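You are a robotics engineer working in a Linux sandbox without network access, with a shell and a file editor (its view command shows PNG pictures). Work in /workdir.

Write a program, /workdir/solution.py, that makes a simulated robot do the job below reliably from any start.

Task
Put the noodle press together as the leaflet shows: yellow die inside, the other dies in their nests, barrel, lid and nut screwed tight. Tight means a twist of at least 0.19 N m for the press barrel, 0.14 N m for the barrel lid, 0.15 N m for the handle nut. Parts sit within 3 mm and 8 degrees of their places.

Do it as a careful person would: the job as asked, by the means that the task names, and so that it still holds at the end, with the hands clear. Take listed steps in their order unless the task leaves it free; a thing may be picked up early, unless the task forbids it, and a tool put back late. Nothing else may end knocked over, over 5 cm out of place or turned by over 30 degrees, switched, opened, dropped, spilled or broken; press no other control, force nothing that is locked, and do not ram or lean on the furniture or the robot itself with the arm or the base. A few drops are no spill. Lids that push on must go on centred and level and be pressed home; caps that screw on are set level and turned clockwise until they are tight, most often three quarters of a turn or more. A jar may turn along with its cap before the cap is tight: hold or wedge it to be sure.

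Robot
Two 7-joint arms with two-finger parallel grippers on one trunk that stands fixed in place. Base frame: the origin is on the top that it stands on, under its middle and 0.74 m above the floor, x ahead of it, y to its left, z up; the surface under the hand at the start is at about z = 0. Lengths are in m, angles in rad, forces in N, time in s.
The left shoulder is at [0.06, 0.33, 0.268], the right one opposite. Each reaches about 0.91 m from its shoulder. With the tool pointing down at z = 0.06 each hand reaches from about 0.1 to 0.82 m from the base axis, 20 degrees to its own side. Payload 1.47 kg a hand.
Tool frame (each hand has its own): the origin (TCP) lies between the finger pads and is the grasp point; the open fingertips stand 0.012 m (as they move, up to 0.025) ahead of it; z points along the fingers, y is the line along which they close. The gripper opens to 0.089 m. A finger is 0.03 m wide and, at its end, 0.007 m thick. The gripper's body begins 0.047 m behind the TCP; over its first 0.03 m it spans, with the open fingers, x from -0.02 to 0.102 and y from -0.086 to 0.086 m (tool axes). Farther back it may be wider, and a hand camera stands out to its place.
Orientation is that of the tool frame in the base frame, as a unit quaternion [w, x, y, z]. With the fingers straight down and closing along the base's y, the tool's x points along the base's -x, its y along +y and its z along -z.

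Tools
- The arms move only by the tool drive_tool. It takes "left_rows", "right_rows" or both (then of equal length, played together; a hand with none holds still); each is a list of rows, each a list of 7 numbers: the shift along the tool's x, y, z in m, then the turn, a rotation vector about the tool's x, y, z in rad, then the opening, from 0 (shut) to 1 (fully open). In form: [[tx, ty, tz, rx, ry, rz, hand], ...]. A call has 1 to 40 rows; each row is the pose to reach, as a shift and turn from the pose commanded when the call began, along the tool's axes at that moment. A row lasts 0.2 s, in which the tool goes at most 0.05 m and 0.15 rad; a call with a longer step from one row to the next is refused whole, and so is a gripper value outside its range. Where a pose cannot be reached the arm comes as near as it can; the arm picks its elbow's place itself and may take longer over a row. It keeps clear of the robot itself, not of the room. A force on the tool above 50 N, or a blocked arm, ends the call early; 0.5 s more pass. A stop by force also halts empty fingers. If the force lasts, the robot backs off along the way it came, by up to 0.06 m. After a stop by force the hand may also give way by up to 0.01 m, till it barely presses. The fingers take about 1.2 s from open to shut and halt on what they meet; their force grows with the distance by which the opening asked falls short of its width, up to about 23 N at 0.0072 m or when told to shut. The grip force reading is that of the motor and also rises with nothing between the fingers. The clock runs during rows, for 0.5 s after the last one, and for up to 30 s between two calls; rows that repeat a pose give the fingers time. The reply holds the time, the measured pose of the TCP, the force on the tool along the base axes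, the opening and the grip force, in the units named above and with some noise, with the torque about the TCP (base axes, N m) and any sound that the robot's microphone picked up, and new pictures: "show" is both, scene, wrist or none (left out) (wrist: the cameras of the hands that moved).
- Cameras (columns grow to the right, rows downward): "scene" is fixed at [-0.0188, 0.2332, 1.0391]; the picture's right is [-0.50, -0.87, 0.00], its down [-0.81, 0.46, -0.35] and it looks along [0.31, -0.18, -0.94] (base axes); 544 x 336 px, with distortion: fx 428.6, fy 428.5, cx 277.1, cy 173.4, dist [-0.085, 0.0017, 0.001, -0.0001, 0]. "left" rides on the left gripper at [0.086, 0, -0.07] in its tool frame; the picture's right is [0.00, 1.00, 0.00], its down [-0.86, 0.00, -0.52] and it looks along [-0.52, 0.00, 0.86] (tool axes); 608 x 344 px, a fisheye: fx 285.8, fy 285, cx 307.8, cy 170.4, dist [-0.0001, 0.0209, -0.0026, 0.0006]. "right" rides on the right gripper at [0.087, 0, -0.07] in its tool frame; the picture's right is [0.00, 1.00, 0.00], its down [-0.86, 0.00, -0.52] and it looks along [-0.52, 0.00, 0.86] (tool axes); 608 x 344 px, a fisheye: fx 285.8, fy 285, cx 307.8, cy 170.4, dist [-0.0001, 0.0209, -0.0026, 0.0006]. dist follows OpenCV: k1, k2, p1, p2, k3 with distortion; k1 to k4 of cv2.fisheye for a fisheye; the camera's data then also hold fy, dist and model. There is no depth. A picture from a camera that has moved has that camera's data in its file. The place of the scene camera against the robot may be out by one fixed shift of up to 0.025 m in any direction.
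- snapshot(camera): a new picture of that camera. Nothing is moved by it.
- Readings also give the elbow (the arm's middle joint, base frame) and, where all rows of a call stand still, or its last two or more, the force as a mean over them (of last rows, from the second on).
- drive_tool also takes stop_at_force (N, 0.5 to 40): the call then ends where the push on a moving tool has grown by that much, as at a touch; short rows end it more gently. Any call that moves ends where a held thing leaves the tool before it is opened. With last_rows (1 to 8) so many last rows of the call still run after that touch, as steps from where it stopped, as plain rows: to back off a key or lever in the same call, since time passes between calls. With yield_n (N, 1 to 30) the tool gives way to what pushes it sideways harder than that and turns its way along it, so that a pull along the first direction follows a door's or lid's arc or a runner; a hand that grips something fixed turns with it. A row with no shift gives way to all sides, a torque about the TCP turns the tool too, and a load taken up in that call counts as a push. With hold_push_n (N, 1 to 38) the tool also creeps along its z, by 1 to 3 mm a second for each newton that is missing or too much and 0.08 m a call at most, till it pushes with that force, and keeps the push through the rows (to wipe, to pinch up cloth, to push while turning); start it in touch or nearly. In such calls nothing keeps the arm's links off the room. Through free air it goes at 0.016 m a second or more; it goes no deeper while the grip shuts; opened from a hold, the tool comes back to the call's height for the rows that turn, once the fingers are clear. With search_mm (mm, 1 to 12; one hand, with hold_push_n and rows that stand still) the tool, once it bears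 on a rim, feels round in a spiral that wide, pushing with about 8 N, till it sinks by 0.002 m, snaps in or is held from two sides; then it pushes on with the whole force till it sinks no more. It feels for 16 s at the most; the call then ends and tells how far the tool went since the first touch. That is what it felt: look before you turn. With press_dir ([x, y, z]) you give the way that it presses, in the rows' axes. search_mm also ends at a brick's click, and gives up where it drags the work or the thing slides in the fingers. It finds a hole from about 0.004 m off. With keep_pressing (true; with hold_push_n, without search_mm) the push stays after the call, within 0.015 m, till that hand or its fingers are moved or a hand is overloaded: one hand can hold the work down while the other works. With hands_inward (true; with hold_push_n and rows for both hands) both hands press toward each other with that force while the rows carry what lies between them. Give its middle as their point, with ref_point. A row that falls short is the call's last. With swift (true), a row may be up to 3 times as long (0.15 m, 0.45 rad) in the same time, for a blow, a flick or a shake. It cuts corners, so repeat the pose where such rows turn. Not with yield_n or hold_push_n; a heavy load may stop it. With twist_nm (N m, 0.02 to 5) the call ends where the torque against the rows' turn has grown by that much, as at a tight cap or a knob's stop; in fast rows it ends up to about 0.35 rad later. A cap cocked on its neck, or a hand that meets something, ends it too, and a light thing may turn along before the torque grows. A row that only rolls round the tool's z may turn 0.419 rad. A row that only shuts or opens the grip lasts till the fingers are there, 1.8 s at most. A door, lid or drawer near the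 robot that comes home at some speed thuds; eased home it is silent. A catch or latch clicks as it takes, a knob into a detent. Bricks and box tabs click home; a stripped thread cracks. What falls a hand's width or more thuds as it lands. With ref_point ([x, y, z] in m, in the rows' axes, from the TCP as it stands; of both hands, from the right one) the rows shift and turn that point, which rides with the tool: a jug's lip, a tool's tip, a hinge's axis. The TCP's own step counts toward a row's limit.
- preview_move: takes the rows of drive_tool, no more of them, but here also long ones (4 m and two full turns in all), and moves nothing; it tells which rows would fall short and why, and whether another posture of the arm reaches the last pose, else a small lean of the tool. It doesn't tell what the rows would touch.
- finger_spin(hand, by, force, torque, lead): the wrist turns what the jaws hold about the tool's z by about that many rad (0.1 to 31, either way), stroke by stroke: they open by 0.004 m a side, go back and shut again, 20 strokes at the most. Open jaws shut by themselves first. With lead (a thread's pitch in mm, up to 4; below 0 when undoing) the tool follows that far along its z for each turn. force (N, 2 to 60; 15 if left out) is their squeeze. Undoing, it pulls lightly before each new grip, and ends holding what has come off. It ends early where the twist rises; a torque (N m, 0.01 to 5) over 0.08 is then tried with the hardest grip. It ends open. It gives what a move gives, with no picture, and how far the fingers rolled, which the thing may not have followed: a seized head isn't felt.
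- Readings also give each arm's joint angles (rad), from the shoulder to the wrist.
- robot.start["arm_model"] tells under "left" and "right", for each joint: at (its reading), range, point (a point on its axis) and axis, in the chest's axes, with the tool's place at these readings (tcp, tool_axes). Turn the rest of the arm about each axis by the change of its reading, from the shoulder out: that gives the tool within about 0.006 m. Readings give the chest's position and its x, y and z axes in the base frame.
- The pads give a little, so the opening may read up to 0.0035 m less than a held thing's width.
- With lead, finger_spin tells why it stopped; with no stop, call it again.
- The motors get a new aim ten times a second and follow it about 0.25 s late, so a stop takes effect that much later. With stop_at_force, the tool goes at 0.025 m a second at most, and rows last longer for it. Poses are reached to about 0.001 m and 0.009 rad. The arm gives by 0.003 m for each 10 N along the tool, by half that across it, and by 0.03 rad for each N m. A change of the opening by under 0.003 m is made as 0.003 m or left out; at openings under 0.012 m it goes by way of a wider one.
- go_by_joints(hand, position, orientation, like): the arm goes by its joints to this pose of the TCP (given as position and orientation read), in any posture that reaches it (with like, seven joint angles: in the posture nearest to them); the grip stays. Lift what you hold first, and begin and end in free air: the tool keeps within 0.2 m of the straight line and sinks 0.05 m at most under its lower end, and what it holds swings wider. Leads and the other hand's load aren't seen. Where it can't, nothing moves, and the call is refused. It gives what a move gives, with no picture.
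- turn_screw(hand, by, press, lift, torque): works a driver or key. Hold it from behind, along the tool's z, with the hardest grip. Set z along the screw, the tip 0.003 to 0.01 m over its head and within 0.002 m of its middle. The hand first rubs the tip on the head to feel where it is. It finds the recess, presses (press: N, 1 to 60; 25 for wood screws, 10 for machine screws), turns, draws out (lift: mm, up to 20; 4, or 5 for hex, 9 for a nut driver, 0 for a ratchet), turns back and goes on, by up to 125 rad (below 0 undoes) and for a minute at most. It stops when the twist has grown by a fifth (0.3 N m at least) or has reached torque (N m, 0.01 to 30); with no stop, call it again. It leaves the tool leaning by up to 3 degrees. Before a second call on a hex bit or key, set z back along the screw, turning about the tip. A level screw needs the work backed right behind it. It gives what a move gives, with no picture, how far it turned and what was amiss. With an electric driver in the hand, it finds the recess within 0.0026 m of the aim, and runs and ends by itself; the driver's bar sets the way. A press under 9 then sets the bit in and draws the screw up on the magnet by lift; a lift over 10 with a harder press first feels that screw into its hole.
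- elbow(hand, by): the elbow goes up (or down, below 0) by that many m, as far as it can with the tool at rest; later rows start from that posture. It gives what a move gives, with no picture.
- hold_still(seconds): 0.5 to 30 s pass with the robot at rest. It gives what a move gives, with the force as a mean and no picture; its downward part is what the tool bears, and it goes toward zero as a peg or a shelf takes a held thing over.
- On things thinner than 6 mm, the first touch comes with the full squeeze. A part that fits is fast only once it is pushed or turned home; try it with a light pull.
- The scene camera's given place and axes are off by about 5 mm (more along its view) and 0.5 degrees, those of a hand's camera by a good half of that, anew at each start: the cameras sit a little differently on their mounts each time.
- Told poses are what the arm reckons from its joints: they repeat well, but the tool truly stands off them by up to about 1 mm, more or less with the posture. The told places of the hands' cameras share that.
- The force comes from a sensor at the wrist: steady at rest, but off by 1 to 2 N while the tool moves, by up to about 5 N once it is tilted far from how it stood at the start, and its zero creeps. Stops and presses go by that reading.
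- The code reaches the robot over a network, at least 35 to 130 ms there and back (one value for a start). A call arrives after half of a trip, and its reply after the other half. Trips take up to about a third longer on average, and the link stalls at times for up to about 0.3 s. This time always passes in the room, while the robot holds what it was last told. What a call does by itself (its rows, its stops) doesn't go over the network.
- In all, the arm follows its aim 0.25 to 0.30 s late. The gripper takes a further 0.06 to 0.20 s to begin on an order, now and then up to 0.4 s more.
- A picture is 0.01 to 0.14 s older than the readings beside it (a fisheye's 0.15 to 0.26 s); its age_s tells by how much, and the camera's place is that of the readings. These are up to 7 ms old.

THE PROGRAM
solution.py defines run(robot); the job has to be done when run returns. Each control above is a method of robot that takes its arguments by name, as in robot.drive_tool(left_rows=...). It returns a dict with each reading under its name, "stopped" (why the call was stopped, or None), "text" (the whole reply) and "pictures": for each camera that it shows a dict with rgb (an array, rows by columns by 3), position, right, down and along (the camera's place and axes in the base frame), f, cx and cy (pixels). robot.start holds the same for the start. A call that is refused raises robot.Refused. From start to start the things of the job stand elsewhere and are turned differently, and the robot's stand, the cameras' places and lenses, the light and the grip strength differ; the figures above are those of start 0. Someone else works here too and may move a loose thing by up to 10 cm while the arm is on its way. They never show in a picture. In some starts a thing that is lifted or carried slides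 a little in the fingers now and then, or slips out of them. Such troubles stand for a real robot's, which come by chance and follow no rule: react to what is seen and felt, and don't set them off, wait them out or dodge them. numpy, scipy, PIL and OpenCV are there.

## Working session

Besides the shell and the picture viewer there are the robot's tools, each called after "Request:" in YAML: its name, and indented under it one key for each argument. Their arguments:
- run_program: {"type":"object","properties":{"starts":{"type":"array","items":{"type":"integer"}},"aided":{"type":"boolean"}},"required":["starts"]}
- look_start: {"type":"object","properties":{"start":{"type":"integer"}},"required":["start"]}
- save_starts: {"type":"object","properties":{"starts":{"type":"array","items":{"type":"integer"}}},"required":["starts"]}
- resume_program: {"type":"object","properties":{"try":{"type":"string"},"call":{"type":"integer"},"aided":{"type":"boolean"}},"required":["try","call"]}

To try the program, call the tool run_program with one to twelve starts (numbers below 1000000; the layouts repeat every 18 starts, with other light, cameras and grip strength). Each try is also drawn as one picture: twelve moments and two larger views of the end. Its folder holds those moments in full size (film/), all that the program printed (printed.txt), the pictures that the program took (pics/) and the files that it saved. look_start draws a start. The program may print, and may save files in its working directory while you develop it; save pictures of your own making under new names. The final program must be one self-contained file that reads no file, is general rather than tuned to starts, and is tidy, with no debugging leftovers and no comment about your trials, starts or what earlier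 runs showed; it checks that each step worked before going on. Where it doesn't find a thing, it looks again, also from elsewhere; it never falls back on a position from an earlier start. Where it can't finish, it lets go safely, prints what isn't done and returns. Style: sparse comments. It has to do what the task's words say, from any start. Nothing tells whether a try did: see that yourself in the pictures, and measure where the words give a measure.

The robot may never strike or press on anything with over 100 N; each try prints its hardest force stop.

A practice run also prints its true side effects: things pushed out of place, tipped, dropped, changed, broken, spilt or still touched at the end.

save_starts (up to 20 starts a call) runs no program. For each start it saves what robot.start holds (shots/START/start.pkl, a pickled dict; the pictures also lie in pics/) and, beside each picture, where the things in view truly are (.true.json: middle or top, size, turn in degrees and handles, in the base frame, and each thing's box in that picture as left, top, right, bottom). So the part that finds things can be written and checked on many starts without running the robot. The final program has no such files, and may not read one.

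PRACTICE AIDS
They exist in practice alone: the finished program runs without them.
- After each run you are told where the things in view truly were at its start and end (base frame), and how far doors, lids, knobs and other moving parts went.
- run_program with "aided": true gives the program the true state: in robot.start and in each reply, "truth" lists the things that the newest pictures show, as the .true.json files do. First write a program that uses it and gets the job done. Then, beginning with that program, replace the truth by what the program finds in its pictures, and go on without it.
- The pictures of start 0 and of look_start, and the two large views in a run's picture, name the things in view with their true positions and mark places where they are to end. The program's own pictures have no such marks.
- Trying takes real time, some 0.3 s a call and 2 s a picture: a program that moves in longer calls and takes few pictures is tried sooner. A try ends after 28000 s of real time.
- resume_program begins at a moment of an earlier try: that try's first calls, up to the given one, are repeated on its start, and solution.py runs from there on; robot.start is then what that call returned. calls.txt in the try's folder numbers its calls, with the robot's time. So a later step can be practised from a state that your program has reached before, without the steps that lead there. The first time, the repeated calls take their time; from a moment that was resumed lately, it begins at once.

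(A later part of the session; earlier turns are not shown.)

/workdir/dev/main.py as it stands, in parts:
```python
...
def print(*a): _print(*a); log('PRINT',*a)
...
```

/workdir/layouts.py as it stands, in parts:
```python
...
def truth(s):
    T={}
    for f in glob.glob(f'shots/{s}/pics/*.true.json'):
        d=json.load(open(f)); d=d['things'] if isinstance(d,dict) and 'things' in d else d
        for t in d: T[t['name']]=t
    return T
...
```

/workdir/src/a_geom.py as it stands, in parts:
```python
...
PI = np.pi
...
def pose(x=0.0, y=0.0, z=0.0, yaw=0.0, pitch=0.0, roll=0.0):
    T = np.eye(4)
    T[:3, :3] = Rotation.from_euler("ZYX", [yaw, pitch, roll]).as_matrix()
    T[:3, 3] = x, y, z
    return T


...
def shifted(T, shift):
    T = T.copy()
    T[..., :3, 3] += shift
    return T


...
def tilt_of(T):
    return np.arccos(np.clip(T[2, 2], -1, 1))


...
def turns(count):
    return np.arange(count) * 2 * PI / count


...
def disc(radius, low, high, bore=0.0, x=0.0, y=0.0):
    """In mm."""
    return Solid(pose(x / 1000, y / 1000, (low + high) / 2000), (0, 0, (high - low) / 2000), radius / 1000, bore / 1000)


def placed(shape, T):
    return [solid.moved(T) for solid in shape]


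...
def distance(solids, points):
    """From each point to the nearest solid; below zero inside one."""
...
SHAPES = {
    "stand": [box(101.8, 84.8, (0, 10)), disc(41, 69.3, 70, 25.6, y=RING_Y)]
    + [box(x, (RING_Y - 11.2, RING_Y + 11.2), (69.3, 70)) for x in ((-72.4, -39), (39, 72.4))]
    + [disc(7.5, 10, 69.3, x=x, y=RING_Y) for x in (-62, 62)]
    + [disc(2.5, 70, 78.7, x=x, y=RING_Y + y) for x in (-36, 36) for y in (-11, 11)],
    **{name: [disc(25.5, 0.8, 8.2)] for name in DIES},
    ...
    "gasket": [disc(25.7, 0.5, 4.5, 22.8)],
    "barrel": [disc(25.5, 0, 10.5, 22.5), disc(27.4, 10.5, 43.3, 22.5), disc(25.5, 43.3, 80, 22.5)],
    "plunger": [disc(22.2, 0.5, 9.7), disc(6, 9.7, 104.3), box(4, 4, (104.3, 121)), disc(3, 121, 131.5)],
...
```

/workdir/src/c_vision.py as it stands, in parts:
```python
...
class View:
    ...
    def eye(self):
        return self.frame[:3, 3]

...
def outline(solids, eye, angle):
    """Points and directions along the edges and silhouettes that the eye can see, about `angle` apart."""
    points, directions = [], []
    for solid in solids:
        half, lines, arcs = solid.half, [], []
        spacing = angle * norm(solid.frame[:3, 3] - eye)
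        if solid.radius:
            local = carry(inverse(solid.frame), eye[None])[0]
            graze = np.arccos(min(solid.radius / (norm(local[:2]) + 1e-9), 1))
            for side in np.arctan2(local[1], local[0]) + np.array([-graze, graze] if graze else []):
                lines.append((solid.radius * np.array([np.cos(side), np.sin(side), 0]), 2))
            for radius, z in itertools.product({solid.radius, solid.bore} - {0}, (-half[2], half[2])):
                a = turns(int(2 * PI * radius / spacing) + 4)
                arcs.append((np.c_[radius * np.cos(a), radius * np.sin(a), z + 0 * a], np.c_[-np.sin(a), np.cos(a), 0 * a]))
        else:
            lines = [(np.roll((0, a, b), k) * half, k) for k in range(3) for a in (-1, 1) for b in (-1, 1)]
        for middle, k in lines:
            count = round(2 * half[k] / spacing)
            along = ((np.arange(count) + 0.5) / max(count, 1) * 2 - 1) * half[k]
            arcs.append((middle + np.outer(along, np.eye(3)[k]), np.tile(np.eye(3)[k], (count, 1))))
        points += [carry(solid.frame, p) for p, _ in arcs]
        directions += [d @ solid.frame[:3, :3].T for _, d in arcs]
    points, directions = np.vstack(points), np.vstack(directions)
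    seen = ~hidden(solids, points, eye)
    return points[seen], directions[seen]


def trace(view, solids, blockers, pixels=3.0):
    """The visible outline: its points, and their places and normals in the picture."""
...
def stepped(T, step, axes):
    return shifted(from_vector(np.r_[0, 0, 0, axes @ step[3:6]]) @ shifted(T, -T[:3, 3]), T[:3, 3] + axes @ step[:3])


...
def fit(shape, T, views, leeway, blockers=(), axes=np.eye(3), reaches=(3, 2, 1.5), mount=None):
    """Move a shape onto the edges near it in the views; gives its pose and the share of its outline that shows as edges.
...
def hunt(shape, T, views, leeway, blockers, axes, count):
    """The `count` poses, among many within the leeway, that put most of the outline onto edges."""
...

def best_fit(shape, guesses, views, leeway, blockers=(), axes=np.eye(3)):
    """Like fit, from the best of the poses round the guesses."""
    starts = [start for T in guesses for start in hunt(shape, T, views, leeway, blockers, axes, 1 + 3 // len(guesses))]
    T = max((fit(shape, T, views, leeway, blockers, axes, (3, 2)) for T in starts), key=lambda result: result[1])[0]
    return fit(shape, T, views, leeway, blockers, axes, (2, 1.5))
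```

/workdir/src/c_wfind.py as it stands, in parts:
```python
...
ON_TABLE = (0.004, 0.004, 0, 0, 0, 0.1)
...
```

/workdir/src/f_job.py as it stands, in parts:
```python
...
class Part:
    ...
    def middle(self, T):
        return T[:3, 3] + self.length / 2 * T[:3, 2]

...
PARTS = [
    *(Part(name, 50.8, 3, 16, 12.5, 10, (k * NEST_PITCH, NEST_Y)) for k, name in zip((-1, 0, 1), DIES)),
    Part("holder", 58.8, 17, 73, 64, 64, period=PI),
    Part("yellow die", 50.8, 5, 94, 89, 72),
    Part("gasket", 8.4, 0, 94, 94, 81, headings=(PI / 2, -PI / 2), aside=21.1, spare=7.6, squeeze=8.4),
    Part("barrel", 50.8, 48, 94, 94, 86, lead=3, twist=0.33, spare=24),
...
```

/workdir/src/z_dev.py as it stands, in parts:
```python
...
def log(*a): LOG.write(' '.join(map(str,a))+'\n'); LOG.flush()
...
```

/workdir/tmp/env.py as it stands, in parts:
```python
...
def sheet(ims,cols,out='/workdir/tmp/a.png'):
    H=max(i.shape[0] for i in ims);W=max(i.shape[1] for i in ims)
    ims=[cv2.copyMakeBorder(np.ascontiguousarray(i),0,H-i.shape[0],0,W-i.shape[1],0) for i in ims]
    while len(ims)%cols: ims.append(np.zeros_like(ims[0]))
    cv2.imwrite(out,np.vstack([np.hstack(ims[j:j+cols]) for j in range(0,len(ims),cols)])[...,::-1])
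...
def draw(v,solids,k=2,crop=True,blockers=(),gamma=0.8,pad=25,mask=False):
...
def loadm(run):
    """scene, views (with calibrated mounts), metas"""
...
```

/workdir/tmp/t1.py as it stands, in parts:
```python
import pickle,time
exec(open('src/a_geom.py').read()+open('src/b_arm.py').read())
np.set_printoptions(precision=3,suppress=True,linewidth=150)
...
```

```bash
cd /workdir && cat > lg.sh <<'EOF'
#!/bin/bash
# lg.sh RUN [from-regex [to-regex]] : compact log without call lines ; CALLS=1 to include
f=runs/$1/log.txt
if [ -n "$2" ]; then sed -n "/$2/,/${3:-NOPE}/p" $f; else cat $f; fi | { if [ -z "$CALLS" ]; then grep -v "^#"; else cat; fi; } | grep -v -e FOUND -e '^  ' -e Traceback | sed -e 's/ z=-\?0.0\/0 tilt=0.0\/0//' -e 's/ true=.*//' -e 's/, /,/g' -e "s/'stop_at_force'/sf/" -e 's/ axis .*//' -e 's/ now lies on the row.*//' | cut -c1-${W:-170}
EOF
chmod +x lg.sh; ./lg.sh 027_start13 "===== yellow"; grep -h -B2 "left its way" runs/027_start*/log.txt | grep like= | sed 's/.*dq=/dq=/' | cut -c1-150
```

```text
===== yellow die call 173 cpu 42
PICK yellow die right 0.3 lean 0
PRINT the left arm left its way (None)
PICK yellow die right 0.3 lean 0
SIGHT yellow die err=[1.1,0.2] yaw=-4/163 s=0.82
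SIGHT yellow die err=[0.6,0.4] yaw=-4/163 s=0.72
GRIP yellow die err=[0.5,-1.5] z=132.4/129 tilt=2.1/0 yaw=-26/142 s=0.64 change [1.7,-0.2,-2.8,0.0,2.1,0.5]
PRESS err=[0.6,-0.4] yaw=-71/-71 s=0.61 change [0.6,-1.2]
PRINT the yellow die does not go in
GRIP yellow die err=[0.6,0.4] z=130.6/126 tilt=0.9/3 yaw=153/-39 s=0.61 change [-0.6,0.3,-0.2,0.7,-0.3,0.4]
PRESS err=[0.7,-0.5] yaw=-71/-71 s=0.60 change [0.1,-0.2]
PRINT the yellow die does not go in
GRIP yellow die err=[0.6,0.1] z=128.8/126 tilt=1.0/1 yaw=154/-39 s=0.69 change [-0.4,-0.2,1.5,-0.2,-0.7,-0.7]
PRESS err=[0.1,-0.9] yaw=-72/-71 s=0.56 change [-0.5,-0.6]
PRINT the yellow die does not go in
GRIP yellow die err=[0.7,-0.4] z=129.6/127 tilt=1.9/2 yaw=152/-40 s=0.69 change [0.0,0.0,0.3,-0.2,1.8,1.0]
PRESS err=[1.1,-2.2] yaw=-71/-71 s=0.57 change [0.9,-0.9]
PRESS err=[0.5,-0.2] yaw=-71/-71 s=0.66 change [-0.6,1.9]
CHECK yellow die err=[0.3,-0.3] z=72.1/72 tilt=5.6/0 yaw=-75/-32 s=0.53 off [-0.9,0.9,0.1,-3.2,-4.6,-3.9]
===== gasket call 258 cpu 48
PICK gasket left 0.3 lean 0
SIGHT gasket err=[-0.7,1.0] z=14.0/14 tilt=0.0/0 yaw=67/-113 s=0.41
SIGHT gasket err=[-1.0,0.7] z=14.0/14 tilt=0.0/0 yaw=67/-113 s=0.44
GRIP gasket err=[0.4,1.2] z=130.2/129 tilt=0.5/1 yaw=-48/130 s=0.63 change [0.7,0.9,-0.7,-0.4,-0.3,-0.8]
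PRESS err=[-0.3,0.1] yaw=-71/-71 s=0.54 change [-1.0,0.7]
PRESS err=[-0.2,0.4] yaw=-71/-71 s=0.58 change [0.2,0.3]
CHECK gasket err=[-1.2,-0.3] z=78.4/81 tilt=2.2/0 yaw=-72/132 s=0.55 off [-0.9,-1.0,-2.6,-1.9,-1.1,-1.0]
===== barrel call 281 cpu 52
PICK barrel left 0.2 lean 0
SIGHT barrel err=[7.5,-1.9] z=27.4/0 tilt=90.0/90 yaw=-174/14 s=0.09
PRINT the barrel has moved
PICK barrel left 0.8 lean 37
SIGHT barrel err=[0.7,0.2] z=27.4/0 tilt=90.0/90 yaw=25/14 s=0.13
PRINT the barrel has moved
PICK barrel left 0.2 lean 0
SIGHT barrel err=[8.8,-0.0] z=27.4/0 tilt=90.0/90 yaw=-170/14 s=0.10
PRINT the barrel has moved
PICK barrel left 0.7 lean 37
SIGHT barrel err=[-11.8,-3.1] z=27.4/0 tilt=90.0/90 yaw=18/14 s=0.24
PRINT the barrel has moved
PICK barrel right 2.3 lean 22
SIGHT barrel err=[-1.3,-1.1] z=27.4/0 tilt=90.0/90 yaw=18/14 s=0.50
PRINT the barrel has moved
PICK barrel left 0.2 lean 0
SIGHT barrel err=[-0.0,0.3] z=27.4/0 tilt=90.0/90 yaw=18/14 s=0.12
SIGHT barrel err=[-0.0,-0.7] z=27.4/0 tilt=90.0/90 yaw=17/14 s=0.22
PUT barrel 0.1 [ 0.34   -0.21    0.0414]
PICK barrel right 0.7 lean 52
SIGHT barrel err=[-0.5,-1.6] z=27.4/-1 tilt=90.0/90 yaw=-76/-76 s=0.22
PRINT the barrel has moved
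PICK barrel left 0.4 lean 22
SIGHT barrel err=[32.5,6.2] z=27.4/-1 tilt=90.0/90 yaw=-78/-76 s=0.28
PRINT the barrel has moved
PRINT no hand gets at the barrel
PICK barrel right 0.9 lean 37
SIGHT barrel err=[-40.6,-7.7] z=27.4/-1 tilt=90.0/90 yaw=13/-76 s=0.24
PRINT the barrel has moved
PICK barrel left 1.0 lean 52
PRINT the right arm left its way (None)
PICK barrel right 1.3 lean 37
SIGHT barrel err=[0.5,-0.5] z=27.4/-1 tilt=90.0/90 yaw=14/-76 s=0.23
SIGHT barrel err=[-1.6,-1.2] z=27.4/-1 tilt=90.0/90 yaw=14/-76 s=0.23
PUT barrel 0.5 [ 0.3724 -0.2041  0.0508]
PICK barrel left 0.0 lean 0
SIGHT barrel err=[-0.4,0.5] yaw=-112/70 s=0.15
SIGHT barrel err=[-0.3,1.0] yaw=-112/70 s=0.21
GRIP barrel err=[0.1,0.5] z=129.6/130 tilt=1.5/0 yaw=23/-159 s=0.50 change [-0.1,-0.3,0.6,-0.1,-1.4,-3.7]
PRESS err=[-0.4,0.7] yaw=-71/-71 s=0.58 change [-0.2,0.2]
PRESS err=[-0.1,0.3] yaw=-71/-71 s=0.60 change [0.2,-0.4]
CHECK barrel err=[-0.3,0.4] z=92.6/94 tilt=0.5/0 yaw=-70/-159 s=0.52 off [-0.4,0.8,-1.4,-0.3,0.4,0.9]
===== tighten barrel call 413
PRESS err=[0.2,-0.1] yaw=-71/-71 s=0.65 change [0.4,-0.8]
CHECK barrel err=[0.8,-0.8] z=92.9/94 tilt=0.7/0 yaw=-71/-159 s=0.51 off [0.7,0.2,-1.1,-0.6,-0.3,0.2]
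PRESS err=[0.2,-0.2] yaw=-72/-71 s=0.65 change [0.0,-0.1]
CHECK barrel err=[0.6,-0.7] z=83.2/86 tilt=4.0/0 yaw=-74/-29 s=0.53 off [-1.9,1.5,-2.8,2.4,3.3,-2.4]
===== plunger call 444 cpu 161
PICK plunger right 0.0 lean 0
SIGHT plunger err=[0.3,-2.3] yaw=2/123 s=0.67
SIGHT plunger err=[0.9,-1.7] yaw=2/123 s=0.13
GRIP plunger err=[1.2,-1.6] z=203.9/202 tilt=0.6/0 yaw=17/139 s=0.57 change [0.9,0.0,-2.3,-0.1,0.6,1.8]
PRESS err=[0.3,-0.3] yaw=-71/-71 s=0.62 change [0.1,-0.1]
PRESS err=[0.2,-0.0] yaw=-71/-71 s=0.61 change [-0.1,0.4]
CHECK plunger err=[0.5,-1.1] z=82.6/81 tilt=0.1/0 yaw=-70/147 s=0.58 off [0.1,-1.0,1.6,-0.0,0.1,0.9]
===== lid call 464 cpu 163
PICK lid left 0.2 lean 0
PRINT the right arm left its way (None)
PICK lid left 0.2 lean 0
SIGHT lid err=[0.2,1.5] yaw=1/-41 s=0.09
SIGHT lid err=[-1.0,1.1] yaw=1/-41 s=0.48
GRIP lid err=[0.3,0.7] z=250.0/249 tilt=0.4/0 yaw=18/-23 s=0.59 change [2.0,-0.2,-1.0,0.1,-0.6,0.1]
PRESS err=[-0.3,0.3] yaw=-71/-71 s=0.51 change [-0.7,0.8]
PRESS err=[-0.2,0.3] yaw=-71/-71 s=0.54 change [0.1,-0.1]
CHECK lid err=[-0.2,1.1] z=160.2/161 tilt=0.1/0 yaw=-72/-23 s=0.65 off [0.1,0.6,-3.8,0.1,0.1,-1.7]
===== tighten lid call 497
PRESS err=[-0.4,0.0] yaw=-71/-71 s=0.59 change [-0.2,-0.2]
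CHECK lid err=[-0.1,1.1] z=160.8/161 tilt=1.4/0 yaw=-72/-23 s=0.65 off [0.6,0.7,-3.2,-0.8,-1.1,-0.9]
PRESS err=[-0.1,0.3] yaw=-71/-71 s=0.58 change [0.2,0.2]
CHECK lid err=[0.6,0.4] z=152.6/153 tilt=1.2/0 yaw=-71/155 s=0.67 off [-0.2,0.7,-0.4,-1.2,-0.2,-0.3]
===== buffer ring call 523 cpu 171
PICK buffer ring left 0.4 lean 0
SIGHT buffer ring err=[0.3,0.4] yaw=-6/55 s=0.67
SIGHT buffer ring err=[0.6,0.3] yaw=-6/55 s=0.73
GRIP buffer ring err=[-0.8,2.3] z=248.1/249 tilt=1.6/0 yaw=109/170 s=0.55 change [-2.6,-0.1,1.0,0.2,-1.6,-0.2]
PRESS err=[0.0,0.5] yaw=-71/-71 s=0.58 change [0.2,0.3]
PRESS err=[-0.1,0.8] yaw=-71/-71 s=0.59 change [-0.1,0.3]
CHECK buffer ring err=[0.5,1.3] z=170.6/171 tilt=1.3/0 yaw=-70/167 s=0.73 off [-0.4,0.3,-0.4,0.8,1.1,0.6]
===== handle call 542 cpu 173
PICK handle right 0.4 lean 0
SIGHT handle err=[0.2,-1.2] yaw=-98/-97 s=0.11
SIGHT handle err=[0.3,-1.3] yaw=-98/-97 s=0.08
GRIP handle err=[1.4,-2.1] z=249.6/250 tilt=0.3/0 yaw=-71/-70 s=0.60 change [-1.2,0.4,0.0,0.0,-0.3,0.2]
PRESS err=[0.0,0.1] yaw=-72/-71 s=0.67 change [0.3,-1.2]
PRESS err=[0.2,0.1] yaw=-71/-71 s=0.64 change [0.1,0.1]
CHECK handle err=[0.6,-1.5] z=187.0/187 tilt=1.0/0 yaw=-72/-71 s=0.72 off [0.3,-0.3,0.0,0.6,0.9,-0.4]
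===== nut call 569 cpu 179
PICK nut left 0.3 lean 0
PRINT the right arm left its way (None)
PICK nut left 0.3 lean 0
SIGHT nut err=[-0.6,0.4] yaw=2/-81 s=0.77
SIGHT nut err=[-0.2,0.1] yaw=2/-81 s=0.76
GRIP nut err=[-0.3,1.4] z=249.8/249 tilt=0.9/0 yaw=111/26 s=0.79 change [1.5,-0.3,-1.0,-0.1,-0.6,-2.7]
PRESS err=[0.1,0.7] yaw=-71/-71 s=0.60 change [-0.3,1.0]
PRESS err=[-0.3,0.8] yaw=-71/-71 s=0.62 change [-0.4,0.1]
CHECK nut err=[-0.6,1.0] z=208.3/209 tilt=0.8/0 yaw=-71/25 s=0.64 off [-0.1,0.0,-0.7,-0.0,-0.8,-0.3]
===== tighten nut call 604
PRESS err=[-0.2,0.7] yaw=-71/-71 s=0.58 change [0.2,-0.3]
CHECK nut err=[0.0,0.3] z=209.4/209 tilt=2.4/0 yaw=-71/25 s=0.64 off [0.0,-0.1,0.4,2.0,1.3,0.2]
PRESS err=[1.4,-5.2] yaw=-71/-71 s=0.67 change [1.6,-5.9]
CHECK nut err=[2.8,-6.0] z=206.3/209 tilt=2.7/0 yaw=-72/25 s=0.56 off [1.1,-1.1,3.3,-1.8,2.0,-0.9]
dq=0.413 like=[-1.53, 0.01, 0.02, 1.77, -0.0, 1.36, -0.6] got=[-1.12, 0.02, -0.39, 1.77, 0.0, 1.36, -0.61]   
dq=0.242 like=[-1.88, -0.03, -0.1, 1.72, -0.01, 1.45, 0.03] got=[-2.12, -0.04, 0.13, 1.72, -0.0, 1.45, 0.03]   
dq=0.464 like=[-1.2, 0.02, -0.08, 1.75, -0.01, 1.37, 0.06] got=[-1.66, 0.02, 0.39, 1.76, -0.02, 1.37, 0.07]   
dq=0.295 like=[-0.07, 0.03, 0.04, 1.96, -0.0, 1.14, -0.71] got=[0.23, 0.04, -0.25, 1.96, 0.01, 1.14, -0.72]   
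dq=0.593 like=[-0.71, -0.0, 0.03, 1.88, -0.0, 1.27, -0.47] got=[-0.12, -0.0, -0.56, 1.87, -0.0, 1.27, -0.47]   
dq=0.419 like=[-1.69, 0.0, 0.0, 1.74, 0.01, 1.56, 0.02] got=[-1.27, -0.0, -0.42, 1.74, 0.02, 1.56, 0.02]   
dq=0.424 like=[-1.33, -0.01, 0.02, 1.65, -0.0, 1.5, -0.38] got=[-0.91, -0.01, -0.4, 1.65, -0.01, 1.51, -0.37]   
dq=0.464 like=[-1.78, 0.01, 0.04, 1.68, -0.01, 1.45, -0.37] got=[-1.32, 0.02, -0.43, 1.68, -0.0, 1.46, -0.37]   
```

```bash
cd /workdir && CALLS=1 W=200 ./lg.sh 027_start13 "===== tighten nut" | grep -v go_by; CALLS=1 W=230 ./lg.sh 027_start13 "===== tighten barrel" "===== plunger" | grep -A1 finge | tail -14
```

```text
===== tighten nut call 604
#608 drive l t=1763.5 p=[0.4452,0.0418,0.2826] F=[-0.8,0.0,0.4] w=0.046 g=0.2 q7=2.142 Tz=-0.03   
#610 drive l t=1767.8 p=[0.4443,0.0433,0.2833] F=[-0.4,0.2,1.0] w=0.046 g=0.1 q7=-0.201 Tz=-0.03 {'show': 'wrist'}  
PRESS err=[-0.2,0.7] yaw=-71/-71 s=0.58 change [0.2,-0.3]
CHECK nut err=[0.0,0.3] z=209.4/209 tilt=2.4/0 yaw=-71/25 s=0.64 off [0.0,-0.1,0.4,2.0,1.3,0.2]
#611 drive l t=1771.3 p=[0.4449,0.0427,0.2376] F=[-0.6,-0.1,1.0] w=0.046 g=0.0 q7=-0.201 Tz=-0.02 {sf: 6}  
#612 drive r t=1772.5 p=[0.1277,-0.6221,0.3798] F=[0.0,1.5,0.0] w=0.0504 g=0.1 q7=0.024 Tz=0.0   
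#613 drive l t=1773.6 p=[0.444,0.0432,0.2824] F=[-0.2,-0.1,0.3] w=0.046 g=0.2 q7=-0.201 Tz=-0.03   
#620 drive r t=1786.3 p=[0.4655,-0.0164,0.1948] F=[0.6,4.2,1.2] w=0.0504 g=0.1 q7=0.805 Tz=0.29 {sf: 6}  
#621 drive r t=1788.6 p=[0.4649,-0.0165,0.1954] F=[0.6,4.2,1.2] w=0.024 g=27.1 q7=0.805 Tz=0.29   
#622 finge l t=1791.3 p=[0.1278,0.6221,0.3798] F=[-0.9,-0.3,0.7] w=0.0 g=22.6 q7=0.019 Tz=-0.03 {'by': 1.9634954084936207,'force': 20,'torque': 0.22,'lead': 1} the jaws are shut,and hold nothing ['fin
#623 drive l t=1792.2 p=[0.1278,0.6221,0.3798] F=[-0.8,-0.3,0.7] w=0.0 g=22.1 q7=0.019 Tz=-0.03   
#624 finge l t=1794.3 p=[0.1278,0.6221,0.3798] F=[-0.9,-0.2,0.6] w=0.0 g=22.6 q7=0.019 Tz=-0.03 {'by': 1.0,'force': 20,'torque': 0.22,'lead': 1} the jaws are shut,and hold nothing ['fingers rolled: 0.
#625 drive l t=1795.2 p=[0.1277,0.6221,0.3797] F=[-0.9,-0.1,0.5] w=0.0 g=23.1 q7=0.014 Tz=-0.02   
#626 drive r t=1796.7 p=[0.4649,-0.0165,0.1954] F=[0.5,4.3,1.1] w=0.05 g=0.1 q7=0.805 Tz=0.29   
#627 drive r t=1797.9 p=[0.4844,-0.0728,0.195] F=[0.3,4.8,1.3] w=0.05 g=0.1 q7=0.848 Tz=0.28   
#631 drive l t=1804.1 p=[0.1276,0.6221,0.3797] F=[-0.7,0.1,0.4] w=0.0 g=22.5 q7=0.016 Tz=-0.03 {'show': 'wrist'}  
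PRESS err=[1.4,-5.2] yaw=-71/-71 s=0.67 change [1.6,-5.9]
CHECK nut err=[2.8,-6.0] z=206.3/209 tilt=2.7/0 yaw=-72/25 s=0.56 off [1.1,-1.1,3.3,-1.8,2.0,-0.9]
#429 finge r t=1239.4 p=[0.4452,0.042,0.1613] F=[-0.5,0.8,0.1] w=0.0648 g=0.0 q7=0.483 Tz=0.0 {'by': 1.9634954084936207,'force': 20,'torque': 0.33,'lead': 3}  ['fingers rolled: 1.955']
#430 drive r t=1243.5 p=[0.4458,0.0422,0.1606] F=[-0.6,1.0,-0.4] w=0.0648 g=0.0 q7=-1.422 Tz=-0.01   
#431 finge r t=1252.0 p=[0.4448,0.0419,0.1608] F=[-0.2,1.0,0.1] w=0.0648 g=0.1 q7=0.483 Tz=0.0 {'by': 1.9634954084936207,'force': 20,'torque': 0.33,'lead': 3}  ['fingers rolled: 1.955']
#432 drive r t=1256.0 p=[0.4458,0.0429,0.1612] F=[-0.1,1.1,0.6] w=0.0648 g=0.0 q7=-1.419 Tz=-0.01   
#433 finge r t=1264.7 p=[0.445,0.0424,0.1603] F=[-0.3,1.3,0.3] w=0.0648 g=0.0 q7=0.49 Tz=0.0 {'by': 1.9634954084936207,'force': 20,'torque': 0.33,'lead': 3}  ['fingers rolled: 1.955']
#434 drive r t=1268.7 p=[0.4458,0.042,0.1601] F=[-0.2,1.2,0.2] w=0.0648 g=0.1 q7=-1.415 Tz=0.0   
#435 finge r t=1277.1 p=[0.4453,0.0421,0.1594] F=[-0.2,1.0,0.3] w=0.0648 g=0.0 q7=0.48 Tz=0.0 {'by': 1.9634954084936207,'force': 20,'torque': 0.33,'lead': 3}  ['fingers rolled: 1.955']
#436 drive r t=1281.1 p=[0.4458,0.0422,0.1598] F=[-0.1,1.0,0.1] w=0.0648 g=0.1 q7=-1.403 Tz=-0.01   
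#437 finge r t=1289.5 p=[0.4449,0.0422,0.1591] F=[-0.4,1.1,0.2] w=0.0648 g=0.0 q7=0.494 Tz=0.0 {'by': 1.9634954084936207,'force': 20,'torque': 0.33,'lead': 3}  ['fingers rolled: 1.955']
#438 drive r t=1293.5 p=[0.4466,0.0421,0.1589] F=[-0.3,1.0,0.3] w=0.0648 g=0.2 q7=-1.412 Tz=0.0   
#439 finge r t=1308.4 p=[0.4451,0.0427,0.1589] F=[-0.4,0.8,0.2] w=0.0648 g=0.1 q7=-1.056 Tz=0.0 {'by': 1.9634954084936207,'force': 20,'torque': 0.33,'lead': 3} the twist at the wrist rose to the torque asked for ['fingers rolled: 
#440 drive r t=1309.7 p=[0.446,0.0414,0.1592] F=[-0.2,0.8,0.5] w=0.0648 g=0.1 q7=-1.401 Tz=-0.01   
#441 finge r t=1322.7 p=[0.445,0.0424,0.1586] F=[-0.3,1.2,0.3] w=0.0648 g=0.1 q7=-1.096 Tz=0.0 {'by': 1.0,'force': 20,'torque': 0.33,'lead': 3} the twist at the wrist rose to the torque asked for ['fingers rolled: 0.157']
#442 drive r t=1323.9 p=[0.4455,0.0416,0.1584] F=[-0.5,1.0,0.3] w=0.0648 g=0.1 q7=-1.408 Tz=0.0   
```

```bash
cd /workdir && CALLS=1 W=215 ./lg.sh 027_start1 "===== holder" "===== gasket" | grep -v -e go_by -e "'show'" | head -48; ./lg.sh 027_start11 "===== blue" "===== holder"
```

```text
===== holder call 143 cpu 36
PICK holder right 0.1 lean 0
#144 drive r t=302.9 p=[0.4321,-0.1675,0.1817] F=[0.3,0.1,0.3] w=0.0784 g=0.0 q7=-0.618 Tz=0.0   
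SIGHT holder err=[-0.6,0.5] yaw=44/-142 s=0.12
#147 drive r t=311.5 p=[0.3535,0.0334,0.0801] F=[0.3,0.0,0.1] w=0.0784 g=0.0 q7=0.597 Tz=0.01 {sf: 10}  
SIGHT holder err=[-0.3,0.4] yaw=42/-143 s=0.11
PRINT the holder has moved
PICK holder left 0.3 lean 0
#149 drive l t=315.7 p=[-0.237,0.3721,0.38] F=[0.3,-0.1,0.1] w=0.0784 g=0.0 q7=0.047 Tz=0.0   
#150 drive r t=317.1 p=[0.3535,0.0325,0.1882] F=[0.0,-0.3,0.1] w=0.0784 g=0.1 q7=0.531 Tz=0.0   
SIGHT holder err=[1.0,-0.3] yaw=40/-143 s=0.17
#161 drive l t=340.5 p=[0.3617,0.0952,0.0798] F=[0.4,-0.2,-0.2] w=0.0784 g=0.1 q7=2.142 Tz=0.0 {sf: 10}  
SIGHT holder err=[1.0,-0.6] yaw=46/-143 s=0.13
#163 drive l t=345.3 p=[0.3619,0.0944,0.0379] F=[0.3,0.0,0.1] w=0.0784 g=0.1 q7=2.267 Tz=-0.01 {sf: 8}  
#164 drive l t=347.3 p=[0.3618,0.0944,0.0379] F=[0.3,-0.1,0.2] w=0.0585 g=22.4 q7=2.265 Tz=-0.01   
#165 drive l t=349.1 p=[0.3605,0.0947,0.1879] F=[0.4,-0.1,-0.9] w=0.0585 g=22.0 q7=2.243 Tz=-0.01   
#170 drive l t=358.3 p=[0.3373,-0.2193,0.1464] F=[0.4,0.0,-0.8] w=0.0585 g=21.9 q7=0.173 Tz=0.0 {sf: 10}  
GRIP holder err=[1.6,-1.7] z=110.8/109 tilt=0.4/0 yaw=-98/73 s=0.51 change [2.1,0.1,-1.8,-0.6,0.3,-0.3]
PRESS err=[0.9,-1.3] yaw=81/82 s=0.60 change [1.8,-1.3]
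#172 drive l t=361.2 p=[0.338,-0.2187,0.1166] F=[0.2,-0.2,-0.8] w=0.0585 g=22.1 q7=0.148 Tz=0.01 {sf: 8}  
#173 drive l t=362.7 p=[0.3383,-0.2194,0.111] F=[0.4,-0.2,-0.1] w=0.0585 g=21.9 q7=0.148 Tz=0.0 {sf: 4} stopped in row 5 (left hand): FORCE
#174 drive l t=379.9 p=[0.3354,-0.2253,0.1091] F=[-1.8,1.2,4.9] w=0.0581 g=21.5 q7=0.194 Tz=-0.06 {'hold_push_n': 6,'search_mm': 4}  ['the left tool went since the first touch: [-0.0031,-0.0057,-0.0018]']
#175 drive l t=381.1 p=[0.3362,-0.2252,0.1087] F=[-0.4,-0.5,1.0] w=0.0581 g=21.1 q7=0.178 Tz=0.0 {sf: 4} stopped in row 3 (left hand): FORCE
#176 drive l t=398.3 p=[0.3343,-0.2243,0.1081] F=[1.9,-0.9,5.3] w=0.0581 g=21.7 q7=0.171 Tz=0.02 {'hold_push_n': 6,'search_mm': 4}  ['the left tool went since the first touch: [-0.002,0.0008,-0.0003]']
#177 drive l t=399.4 p=[0.3343,-0.2243,0.108] F=[1.2,-0.7,0.4] w=0.0581 g=21.8 q7=0.169 Tz=0.01 {sf: 4} stopped in row 3 (left hand): FORCE
#178 drive l t=416.8 p=[0.3269,-0.2234,0.108] F=[1.8,-0.9,4.8] w=0.0581 g=20.9 q7=0.162 Tz=-0.01 {'hold_push_n': 6,'search_mm': 4}  ['the left tool went since the first touch: [-0.007,0.001,0.0]']
#179 drive l t=417.8 p=[0.3267,-0.2227,0.1084] F=[2.3,-1.1,-0.7] w=0.0581 g=21.3 q7=0.171 Tz=-0.09 {sf: 4} stopped in row 2 (left hand): FORCE
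#180 drive l t=435.0 p=[0.3287,-0.2175,0.1061] F=[0.5,0.2,4.6] w=0.0581 g=21.4 q7=0.143 Tz=-0.01 {'hold_push_n': 6,'search_mm': 4}  ['the left tool went since the first touch: [0.0019,0.0045,-0.0018]']
#181 drive l t=436.2 p=[0.3287,-0.2171,0.1056] F=[2.8,-0.5,0.7] w=0.0581 g=21.4 q7=0.159 Tz=-0.29 {sf: 4} stopped in row 3 (left hand): FORCE
#182 drive l t=453.4 p=[0.3303,-0.2171,0.1047] F=[2.7,-2.6,3.5] w=0.0585 g=22.7 q7=0.223 Tz=-0.28 {'hold_push_n': 6,'search_mm': 4}  ['the left tool went since the first touch: [0.0016,0.0002,-0.0012]']
PRINT the holder does not go in
#183 drive l t=454.7 p=[0.3363,-0.2175,0.1898] F=[0.2,-0.1,-1.1] w=0.0585 g=23.0 q7=0.22 Tz=-0.01   
#184 drive l t=455.7 p=[0.337,-0.2198,0.1944] F=[0.5,-0.2,-1.2] w=0.0585 g=23.1 q7=0.211 Tz=-0.02   
#186 drive l t=459.3 p=[0.3378,-0.219,0.1448] F=[0.4,0.1,-0.8] w=0.0585 g=22.8 q7=0.157 Tz=-0.01 {sf: 10}  
GRIP holder err=[1.9,-2.0] z=112.7/108 tilt=3.7/3 yaw=-102/64 s=0.50 change [0.4,-0.0,-3.5,0.3,3.7,3.1]
PRESS err=[0.9,-1.1] yaw=81/82 s=0.60 change [-0.1,0.2]
#188 drive l t=462.3 p=[0.3375,-0.2188,0.1132] F=[0.6,0.2,-0.7] w=0.0585 g=22.8 q7=0.208 Tz=-0.01 {sf: 8}  
#189 drive l t=463.8 p=[0.338,-0.2195,0.1082] F=[0.5,-0.1,0.3] w=0.0585 g=23.1 q7=0.208 Tz=-0.01 {sf: 4} stopped in row 5 (left hand): FORCE
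#190 drive l t=481.0 p=[0.3376,-0.2128,0.1074] F=[1.5,-1.7,4.3] w=0.0585 g=23.5 q7=0.201 Tz=-0.06 {'hold_push_n': 6,'search_mm': 4}  ['the left tool went since the first touch: [-0.0002,0.0065,-0.001]']
#191 drive l t=482.0 p=[0.3374,-0.2125,0.1074] F=[0.0,-1.4,0.8] w=0.0585 g=22.6 q7=0.197 Tz=-0.01 {sf: 4} stopped in row 2 (left hand): FORCE
#192 drive l t=489.2 p=[0.333,-0.2211,0.1078] F=[0.4,0.6,2.6] w=0.0585 g=22.2 q7=0.239 Tz=-0.02 {'hold_push_n': 6,'search_mm': 4}  ['the left tool went since the first touch: [-0.0046,-0.0087,0.0007]']
#193 drive l t=490.4 p=[0.3331,-0.2207,0.1078] F=[0.7,0.6,1.0] w=0.0585 g=22.6 q7=0.239 Tz=-0.01 {sf: 4} stopped in row 3 (left hand): FORCE
#194 drive l t=507.6 p=[0.3297,-0.2173,0.1046] F=[0.3,2.2,6.9] w=0.0585 g=22.4 q7=0.176 Tz=-0.08 {'hold_push_n': 6,'search_mm': 4}  ['the left tool went since the first touch: [-0.0034,0.004,-0.0031]']
#195 drive l t=508.7 p=[0.3298,-0.2182,0.1046] F=[1.0,-0.2,0.6] w=0.0585 g=22.6 q7=0.19 Tz=-0.28 {sf: 4} stopped in row 3 (left hand): FORCE
#196 drive l t=525.9 p=[0.3303,-0.2171,0.1044] F=[1.1,2.3,7.5] w=0.0588 g=23.3 q7=0.241 Tz=-0.22 {'hold_push_n': 6,'search_mm': 4}  ['the left tool went since the first touch: [0.0005,0.001,-0.0003]']
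#197 drive l t=527.0 p=[0.3302,-0.2172,0.1046] F=[2.2,-1.6,0.3] w=0.0588 g=23.1 q7=0.244 Tz=-0.05 {sf: 4} stopped in row 3 (left hand): FORCE
#198 drive l t=536.8 p=[0.3189,-0.2198,0.1066] F=[0.4,-2.8,6.0] w=0.0588 g=23.8 q7=0.236 Tz=-0.03 {'hold_push_n': 6,'search_mm': 4}  ['the left tool went since the first touch: [-0.0112,-0.0025,0.002]']
PRINT the holder does not go in
===== blue die call 99 cpu 33
PICK blue die right 0.3 lean 0
SIGHT blue die err=[-0.4,0.1] yaw=0/-32 s=0.75
SIGHT blue die err=[-0.5,-0.2] yaw=0/-32 s=0.68
GRIP blue die err=[-0.1,0.9] z=55.0/52 tilt=1.3/0 yaw=-60/-96 s=0.68 change [0.7,-0.2,-2.8,-0.2,1.2,-3.3]
PRESS err=[-1.5,1.5] yaw=4/4 s=0.55 change [-2.2,1.9]
PRINT the blue die does not go in
GRIP blue die err=[-1.0,0.4] z=48.2/45 tilt=3.5/9 yaw=-41/-77 s=0.67 change [-1.7,-0.4,4.2,-0.2,-3.4,0.3]
PRESS err=[-1.6,1.4] yaw=4/4 s=0.46 change [-0.1,0.0]
PRESS err=[-1.3,0.7] yaw=4/4 s=0.57 change [0.3,-0.9]
CHECK blue die err=[-0.2,1.0] z=10.2/10 tilt=1.3/0 yaw=5/-76 s=0.74 off [-0.6,-1.6,0.2,-0.3,-1.3,1.0]
===== holder call 141 cpu 35
```

```bash
cd /workdir && cat > tmp/v3.py <<'EOF'
exec(open('/workdir/tmp/env.py').read())
ims=[]
def crop(v,name,k,G=None,pad=22):
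    G=v.truth[name] if G is None else G
    a=draw(v,[placed(SHAPES[name],G)],k=k,pad=pad); uv=trace(v,placed(SHAPES[name],G),())[1]
    im=(255*np.clip(v.rgb/np.percentile(v.rgb,99),0,1)**0.8).astype(np.uint8); im=cv2.resize(im,None,fx=k,fy=k,interpolation=cv2.INTER_CUBIC)
    lo=np.maximum((uv.min(0)-pad)*k,0).astype(int); hi=((uv.max(0)+pad)*k).astype(int)
    return [cv2.resize(np.ascontiguousarray(x),(300,260)) for x in (im[lo[1]:hi[1],lo[0]:hi[0]][::-1,::-1],a)]
if __name__=='__main__':
    r,V,M=loadm('027_start1')
    for m in [m for m in M if m['meta']=='sight holder'][2:4]: ims+=crop([v for v in V if v.n==m['n']+1][0],'holder',3)
    m=[m for m in M if m['meta']=='grip holder'][0]; ims+=crop([v for v in V if v.n==m['n']][0],'holder',2)
    r,V,M=loadm('027_start13')
    ms=[m for m in M if m['meta']=='sight barrel']
    for m in [ms[k] for k in (0,1,3,7,9)]: ims+=crop([v for v in V if v.n==m['n']+1][0],'barrel',3)
    sheet(ims,4)
EOF
python tmp/v3.py
```

```text
(no output)
```

View /workdir/tmp/a.png

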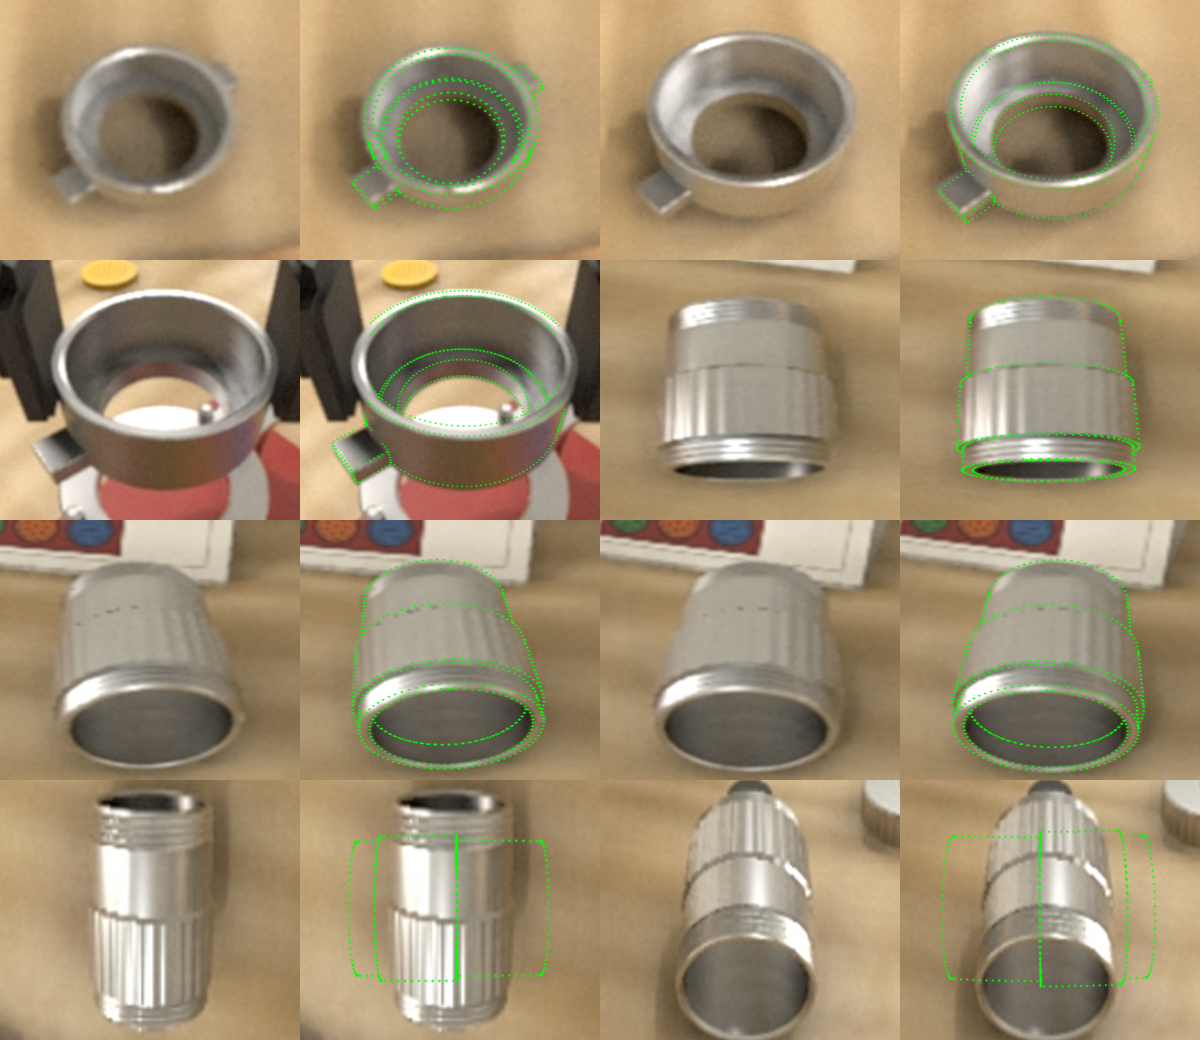

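```bash
cd /workdir && python - <<'EOF'
p='src/c_vision.py'; s=open(p).read()
s=s.replace('''            for side in np.arctan2(local[1], local[0]) + np.array([-graze, graze] if graze else []):''','''            facing = np.arctan2(local[1], local[0])
            for side in facing + np.array([-graze, graze] if graze else []):''')
s=s.replace("a = turns(int(2 * PI * radius / spacing) + 4)","a = facing + turns(int(2 * PI * radius / spacing) + 4)")
a=s.index('def best_fit')
s=s[:a]+'''def best_fit(shape, guesses, views, leeway, blockers=(), axes=np.eye(3)):
    """Like fit, from the best of the poses round the guesses. The turn about z, which few edges may tell, has a hunt of its own."""
    starts = [start for T in guesses for start in hunt(shape, T, views, leeway, blockers, axes, 1 + 3 // len(guesses))]
    fits = [fit(shape, T, views, leeway, blockers, axes, (3, 2)) for T in starts]
    T = max(fits, key=lambda result: result[1])[0]
    T = hunt(shape, T, views, np.r_[np.zeros(5), leeway[5]], blockers, axes, 1)[0]
    return fit(shape, T, views, leeway, blockers, axes, (2, 1.5))
'''
open(p,'w').write(s)
p='src/a_geom.py'; s=open(p).read()
s=s.replace("disc(25.5, 43.3, 80, 22.5)]","disc(25.5, 43.3, 69.5, 22.5), disc(25.5, 69.5, 80, 22.5)]")
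open(p,'w').write(s)
EOF
cat > tmp/e2.py <<'EOF'
exec(open('/workdir/tmp/env.py').read())
rng=np.random.default_rng(1)
P={p.name:p for p in PARTS}
out={}
for run in sys.argv[1:]:
    r,V,M=loadm(run)
    for m in M:
        if not m['meta'].startswith('sight '): continue
        name=m['meta'][6:]; v=[v for v in V if v.n==m['n']+1]
        if not v or name not in v[0].truth: continue
        v=v[0]; G=v.truth[name]; part=P[name]
        if name=='barrel' and tilt_of(G)>1:
            G=max([shifted(pose(yaw=a)@shifted(G,-part.middle(G)),part.middle(G)) for a in turns(4)],key=lambda T:fit(part.shape,T,[v],ON_TABLE)[1])
        bl=[s for n,T in m['things'].items() if n!=name for s in placed(SHAPES[n],T)]
        E=[];S=[];A=[]
        for k in range(4):
            T0=stepped(G,np.r_[rng.normal(size=2)*0.002,0,0,0,rng.normal()*0.08],np.eye(3))
            T,s=best_fit(part.shape,[T0],[v],ON_TABLE,bl); S.append(s)
            E.append(np.r_[1000*(part.middle(T)-part.middle(G))[:2],np.degrees(Rotation.from_matrix(T[:3,:3]@G[:3,:3].T).as_rotvec()[2])*(name in('holder','handle') or tilt_of(G)>1)])
            a=rng.uniform(0,7); d=rng.uniform(0.025,0.07); T0=shifted(G,(d*np.cos(a),d*np.sin(a),0))
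            if distance(bl,T0[None,:3,3])[0]>0.04: A.append(best_fit(part.shape,[T0],[v],ON_TABLE,bl)[1])
        o=out.setdefault(name+(' lying' if tilt_of(G)>1 else ''),[[],[],[]]); o[0]+=E; o[1]+=S; o[2]+=A
for n,(E,S,A) in out.items():
    E=np.abs(E); print(f'{n:13} n={len(S)//4:2} err max',E.max(0).round(1),'p80',np.percentile(E,80,axis=0).round(1),f'present {min(S):.2f} {np.median(S):.2f} absent {np.median(A or [0]):.2f} {max(A or [0]):.2f}')
EOF
OMP_NUM_THREADS=1 python tmp/e2.py 026_start13 026_start11 027_start13 027_start11 027_start1
```

```text
green die     n=10 err max [1.  1.1 0. ] p80 [1.  0.8 0. ] present 0.64 0.69 absent 0.12 0.22
orange die    n=12 err max [1.5 2.4 0. ] p80 [0.9 1.4 0. ] present 0.64 0.74 absent 0.13 0.27
blue die      n=10 err max [1.6 0.9 0. ] p80 [0.7 0.6 0. ] present 0.64 0.73 absent 0.11 0.18
holder        n=18 err max [1.  2.1 1.8] p80 [0.7 1.4 0.9] present 0.46 0.52 absent 0.12 0.38
yellow die    n=14 err max [1.6 1.8 0. ] p80 [1.3 1.7 0. ] present 0.53 0.73 absent 0.14 0.27
gasket        n= 6 err max [1.3 1.  0. ] p80 [1.2 0.9 0. ] present 0.57 0.63 absent 0.00 0.00
barrel lying  n=18 err max [2.6 6.6 2.1] p80 [0.9 1.1 0.7] present 0.34 0.43 absent 0.19 0.37
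barrel        n= 6 err max [0.6 1.5 0. ] p80 [0.5 1.4 0. ] present 0.31 0.36 absent 0.10 0.20
plunger       n= 4 err max [0.9 3.2 0. ] p80 [0.8 3.2 0. ] present 0.67 0.71 absent 0.13 0.23
lid           n= 6 err max [1.2 3.5 0. ] p80 [1.1 2.4 0. ] present 0.44 0.53 absent 0.13 0.32
buffer ring   n= 4 err max [0.6 0.4 0. ] p80 [0.6 0.4 0. ] present 0.67 0.78 absent 0.09 0.16
handle        n= 4 err max [0.4 1.3 0.9] p80 [0.3 1.3 0.9] present 0.69 0.74 absent 0.29 0.41
nut           n= 5 err max [0.6 0.5 0. ] p80 [0.6 0.4 0. ] present 0.75 0.77 absent 0.11 0.23
```

```bash
cd /workdir && python - <<'EOF'
p='src/a_geom.py'; s=open(p).read()
import re
s=re.sub(r'    "barrel": \[.*\n','    "barrel": [disc(25.5, 0, 10.5), disc(27.4, 10.5, 43.3), disc(25.5, 43.3, 69.5), disc(25.5, 69.5, 80), disc(22.5, 0, 80)],\n',s)
open(p,'w').write(s)
EOF
OMP_NUM_THREADS=1 python tmp/e2.py 027_start13 027_start11 027_start1 | grep barrel
cat > tmp/v4.py <<'EOF'
exec(open('/workdir/tmp/v3.py').read().split("if __name__")[0])
r,V,M=loadm('027_start11')
ms=[m for m in M if m['meta']=='sight barrel']
for m in ms[-2:]: ims+=crop([v for v in V if v.n==m['n']+1][0],'barrel',3)
m=[m for m in M if m['meta']=='grip barrel'][0]; ims+=crop([v for v in V if v.n==m['n']][0],'barrel',2)
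r,V,M=loadm('027_start13')
for m in [m for m in M if m['meta']=='check barrel'][-1:]: ims+=crop([v for v in V if v.n==m['n']+1][0],'barrel',3)
for n in ('lid','plunger'):
  for m in [m for m in M if m['meta']=='sight '+n][:2]: ims+=crop([v for v in V if v.n==m['n']+1][0],n,3)
sheet(ims,4)
EOF
python tmp/v4.py
```

```text
barrel lying  n=18 err max [1.3 2.9 2. ] p80 [0.9 1.1 0.8] present 0.37 0.47 absent 0.19 0.32
barrel        n= 6 err max [0.6 1.4 0. ] p80 [0.5 1.4 0. ] present 0.38 0.47 absent 0.12 0.18
```

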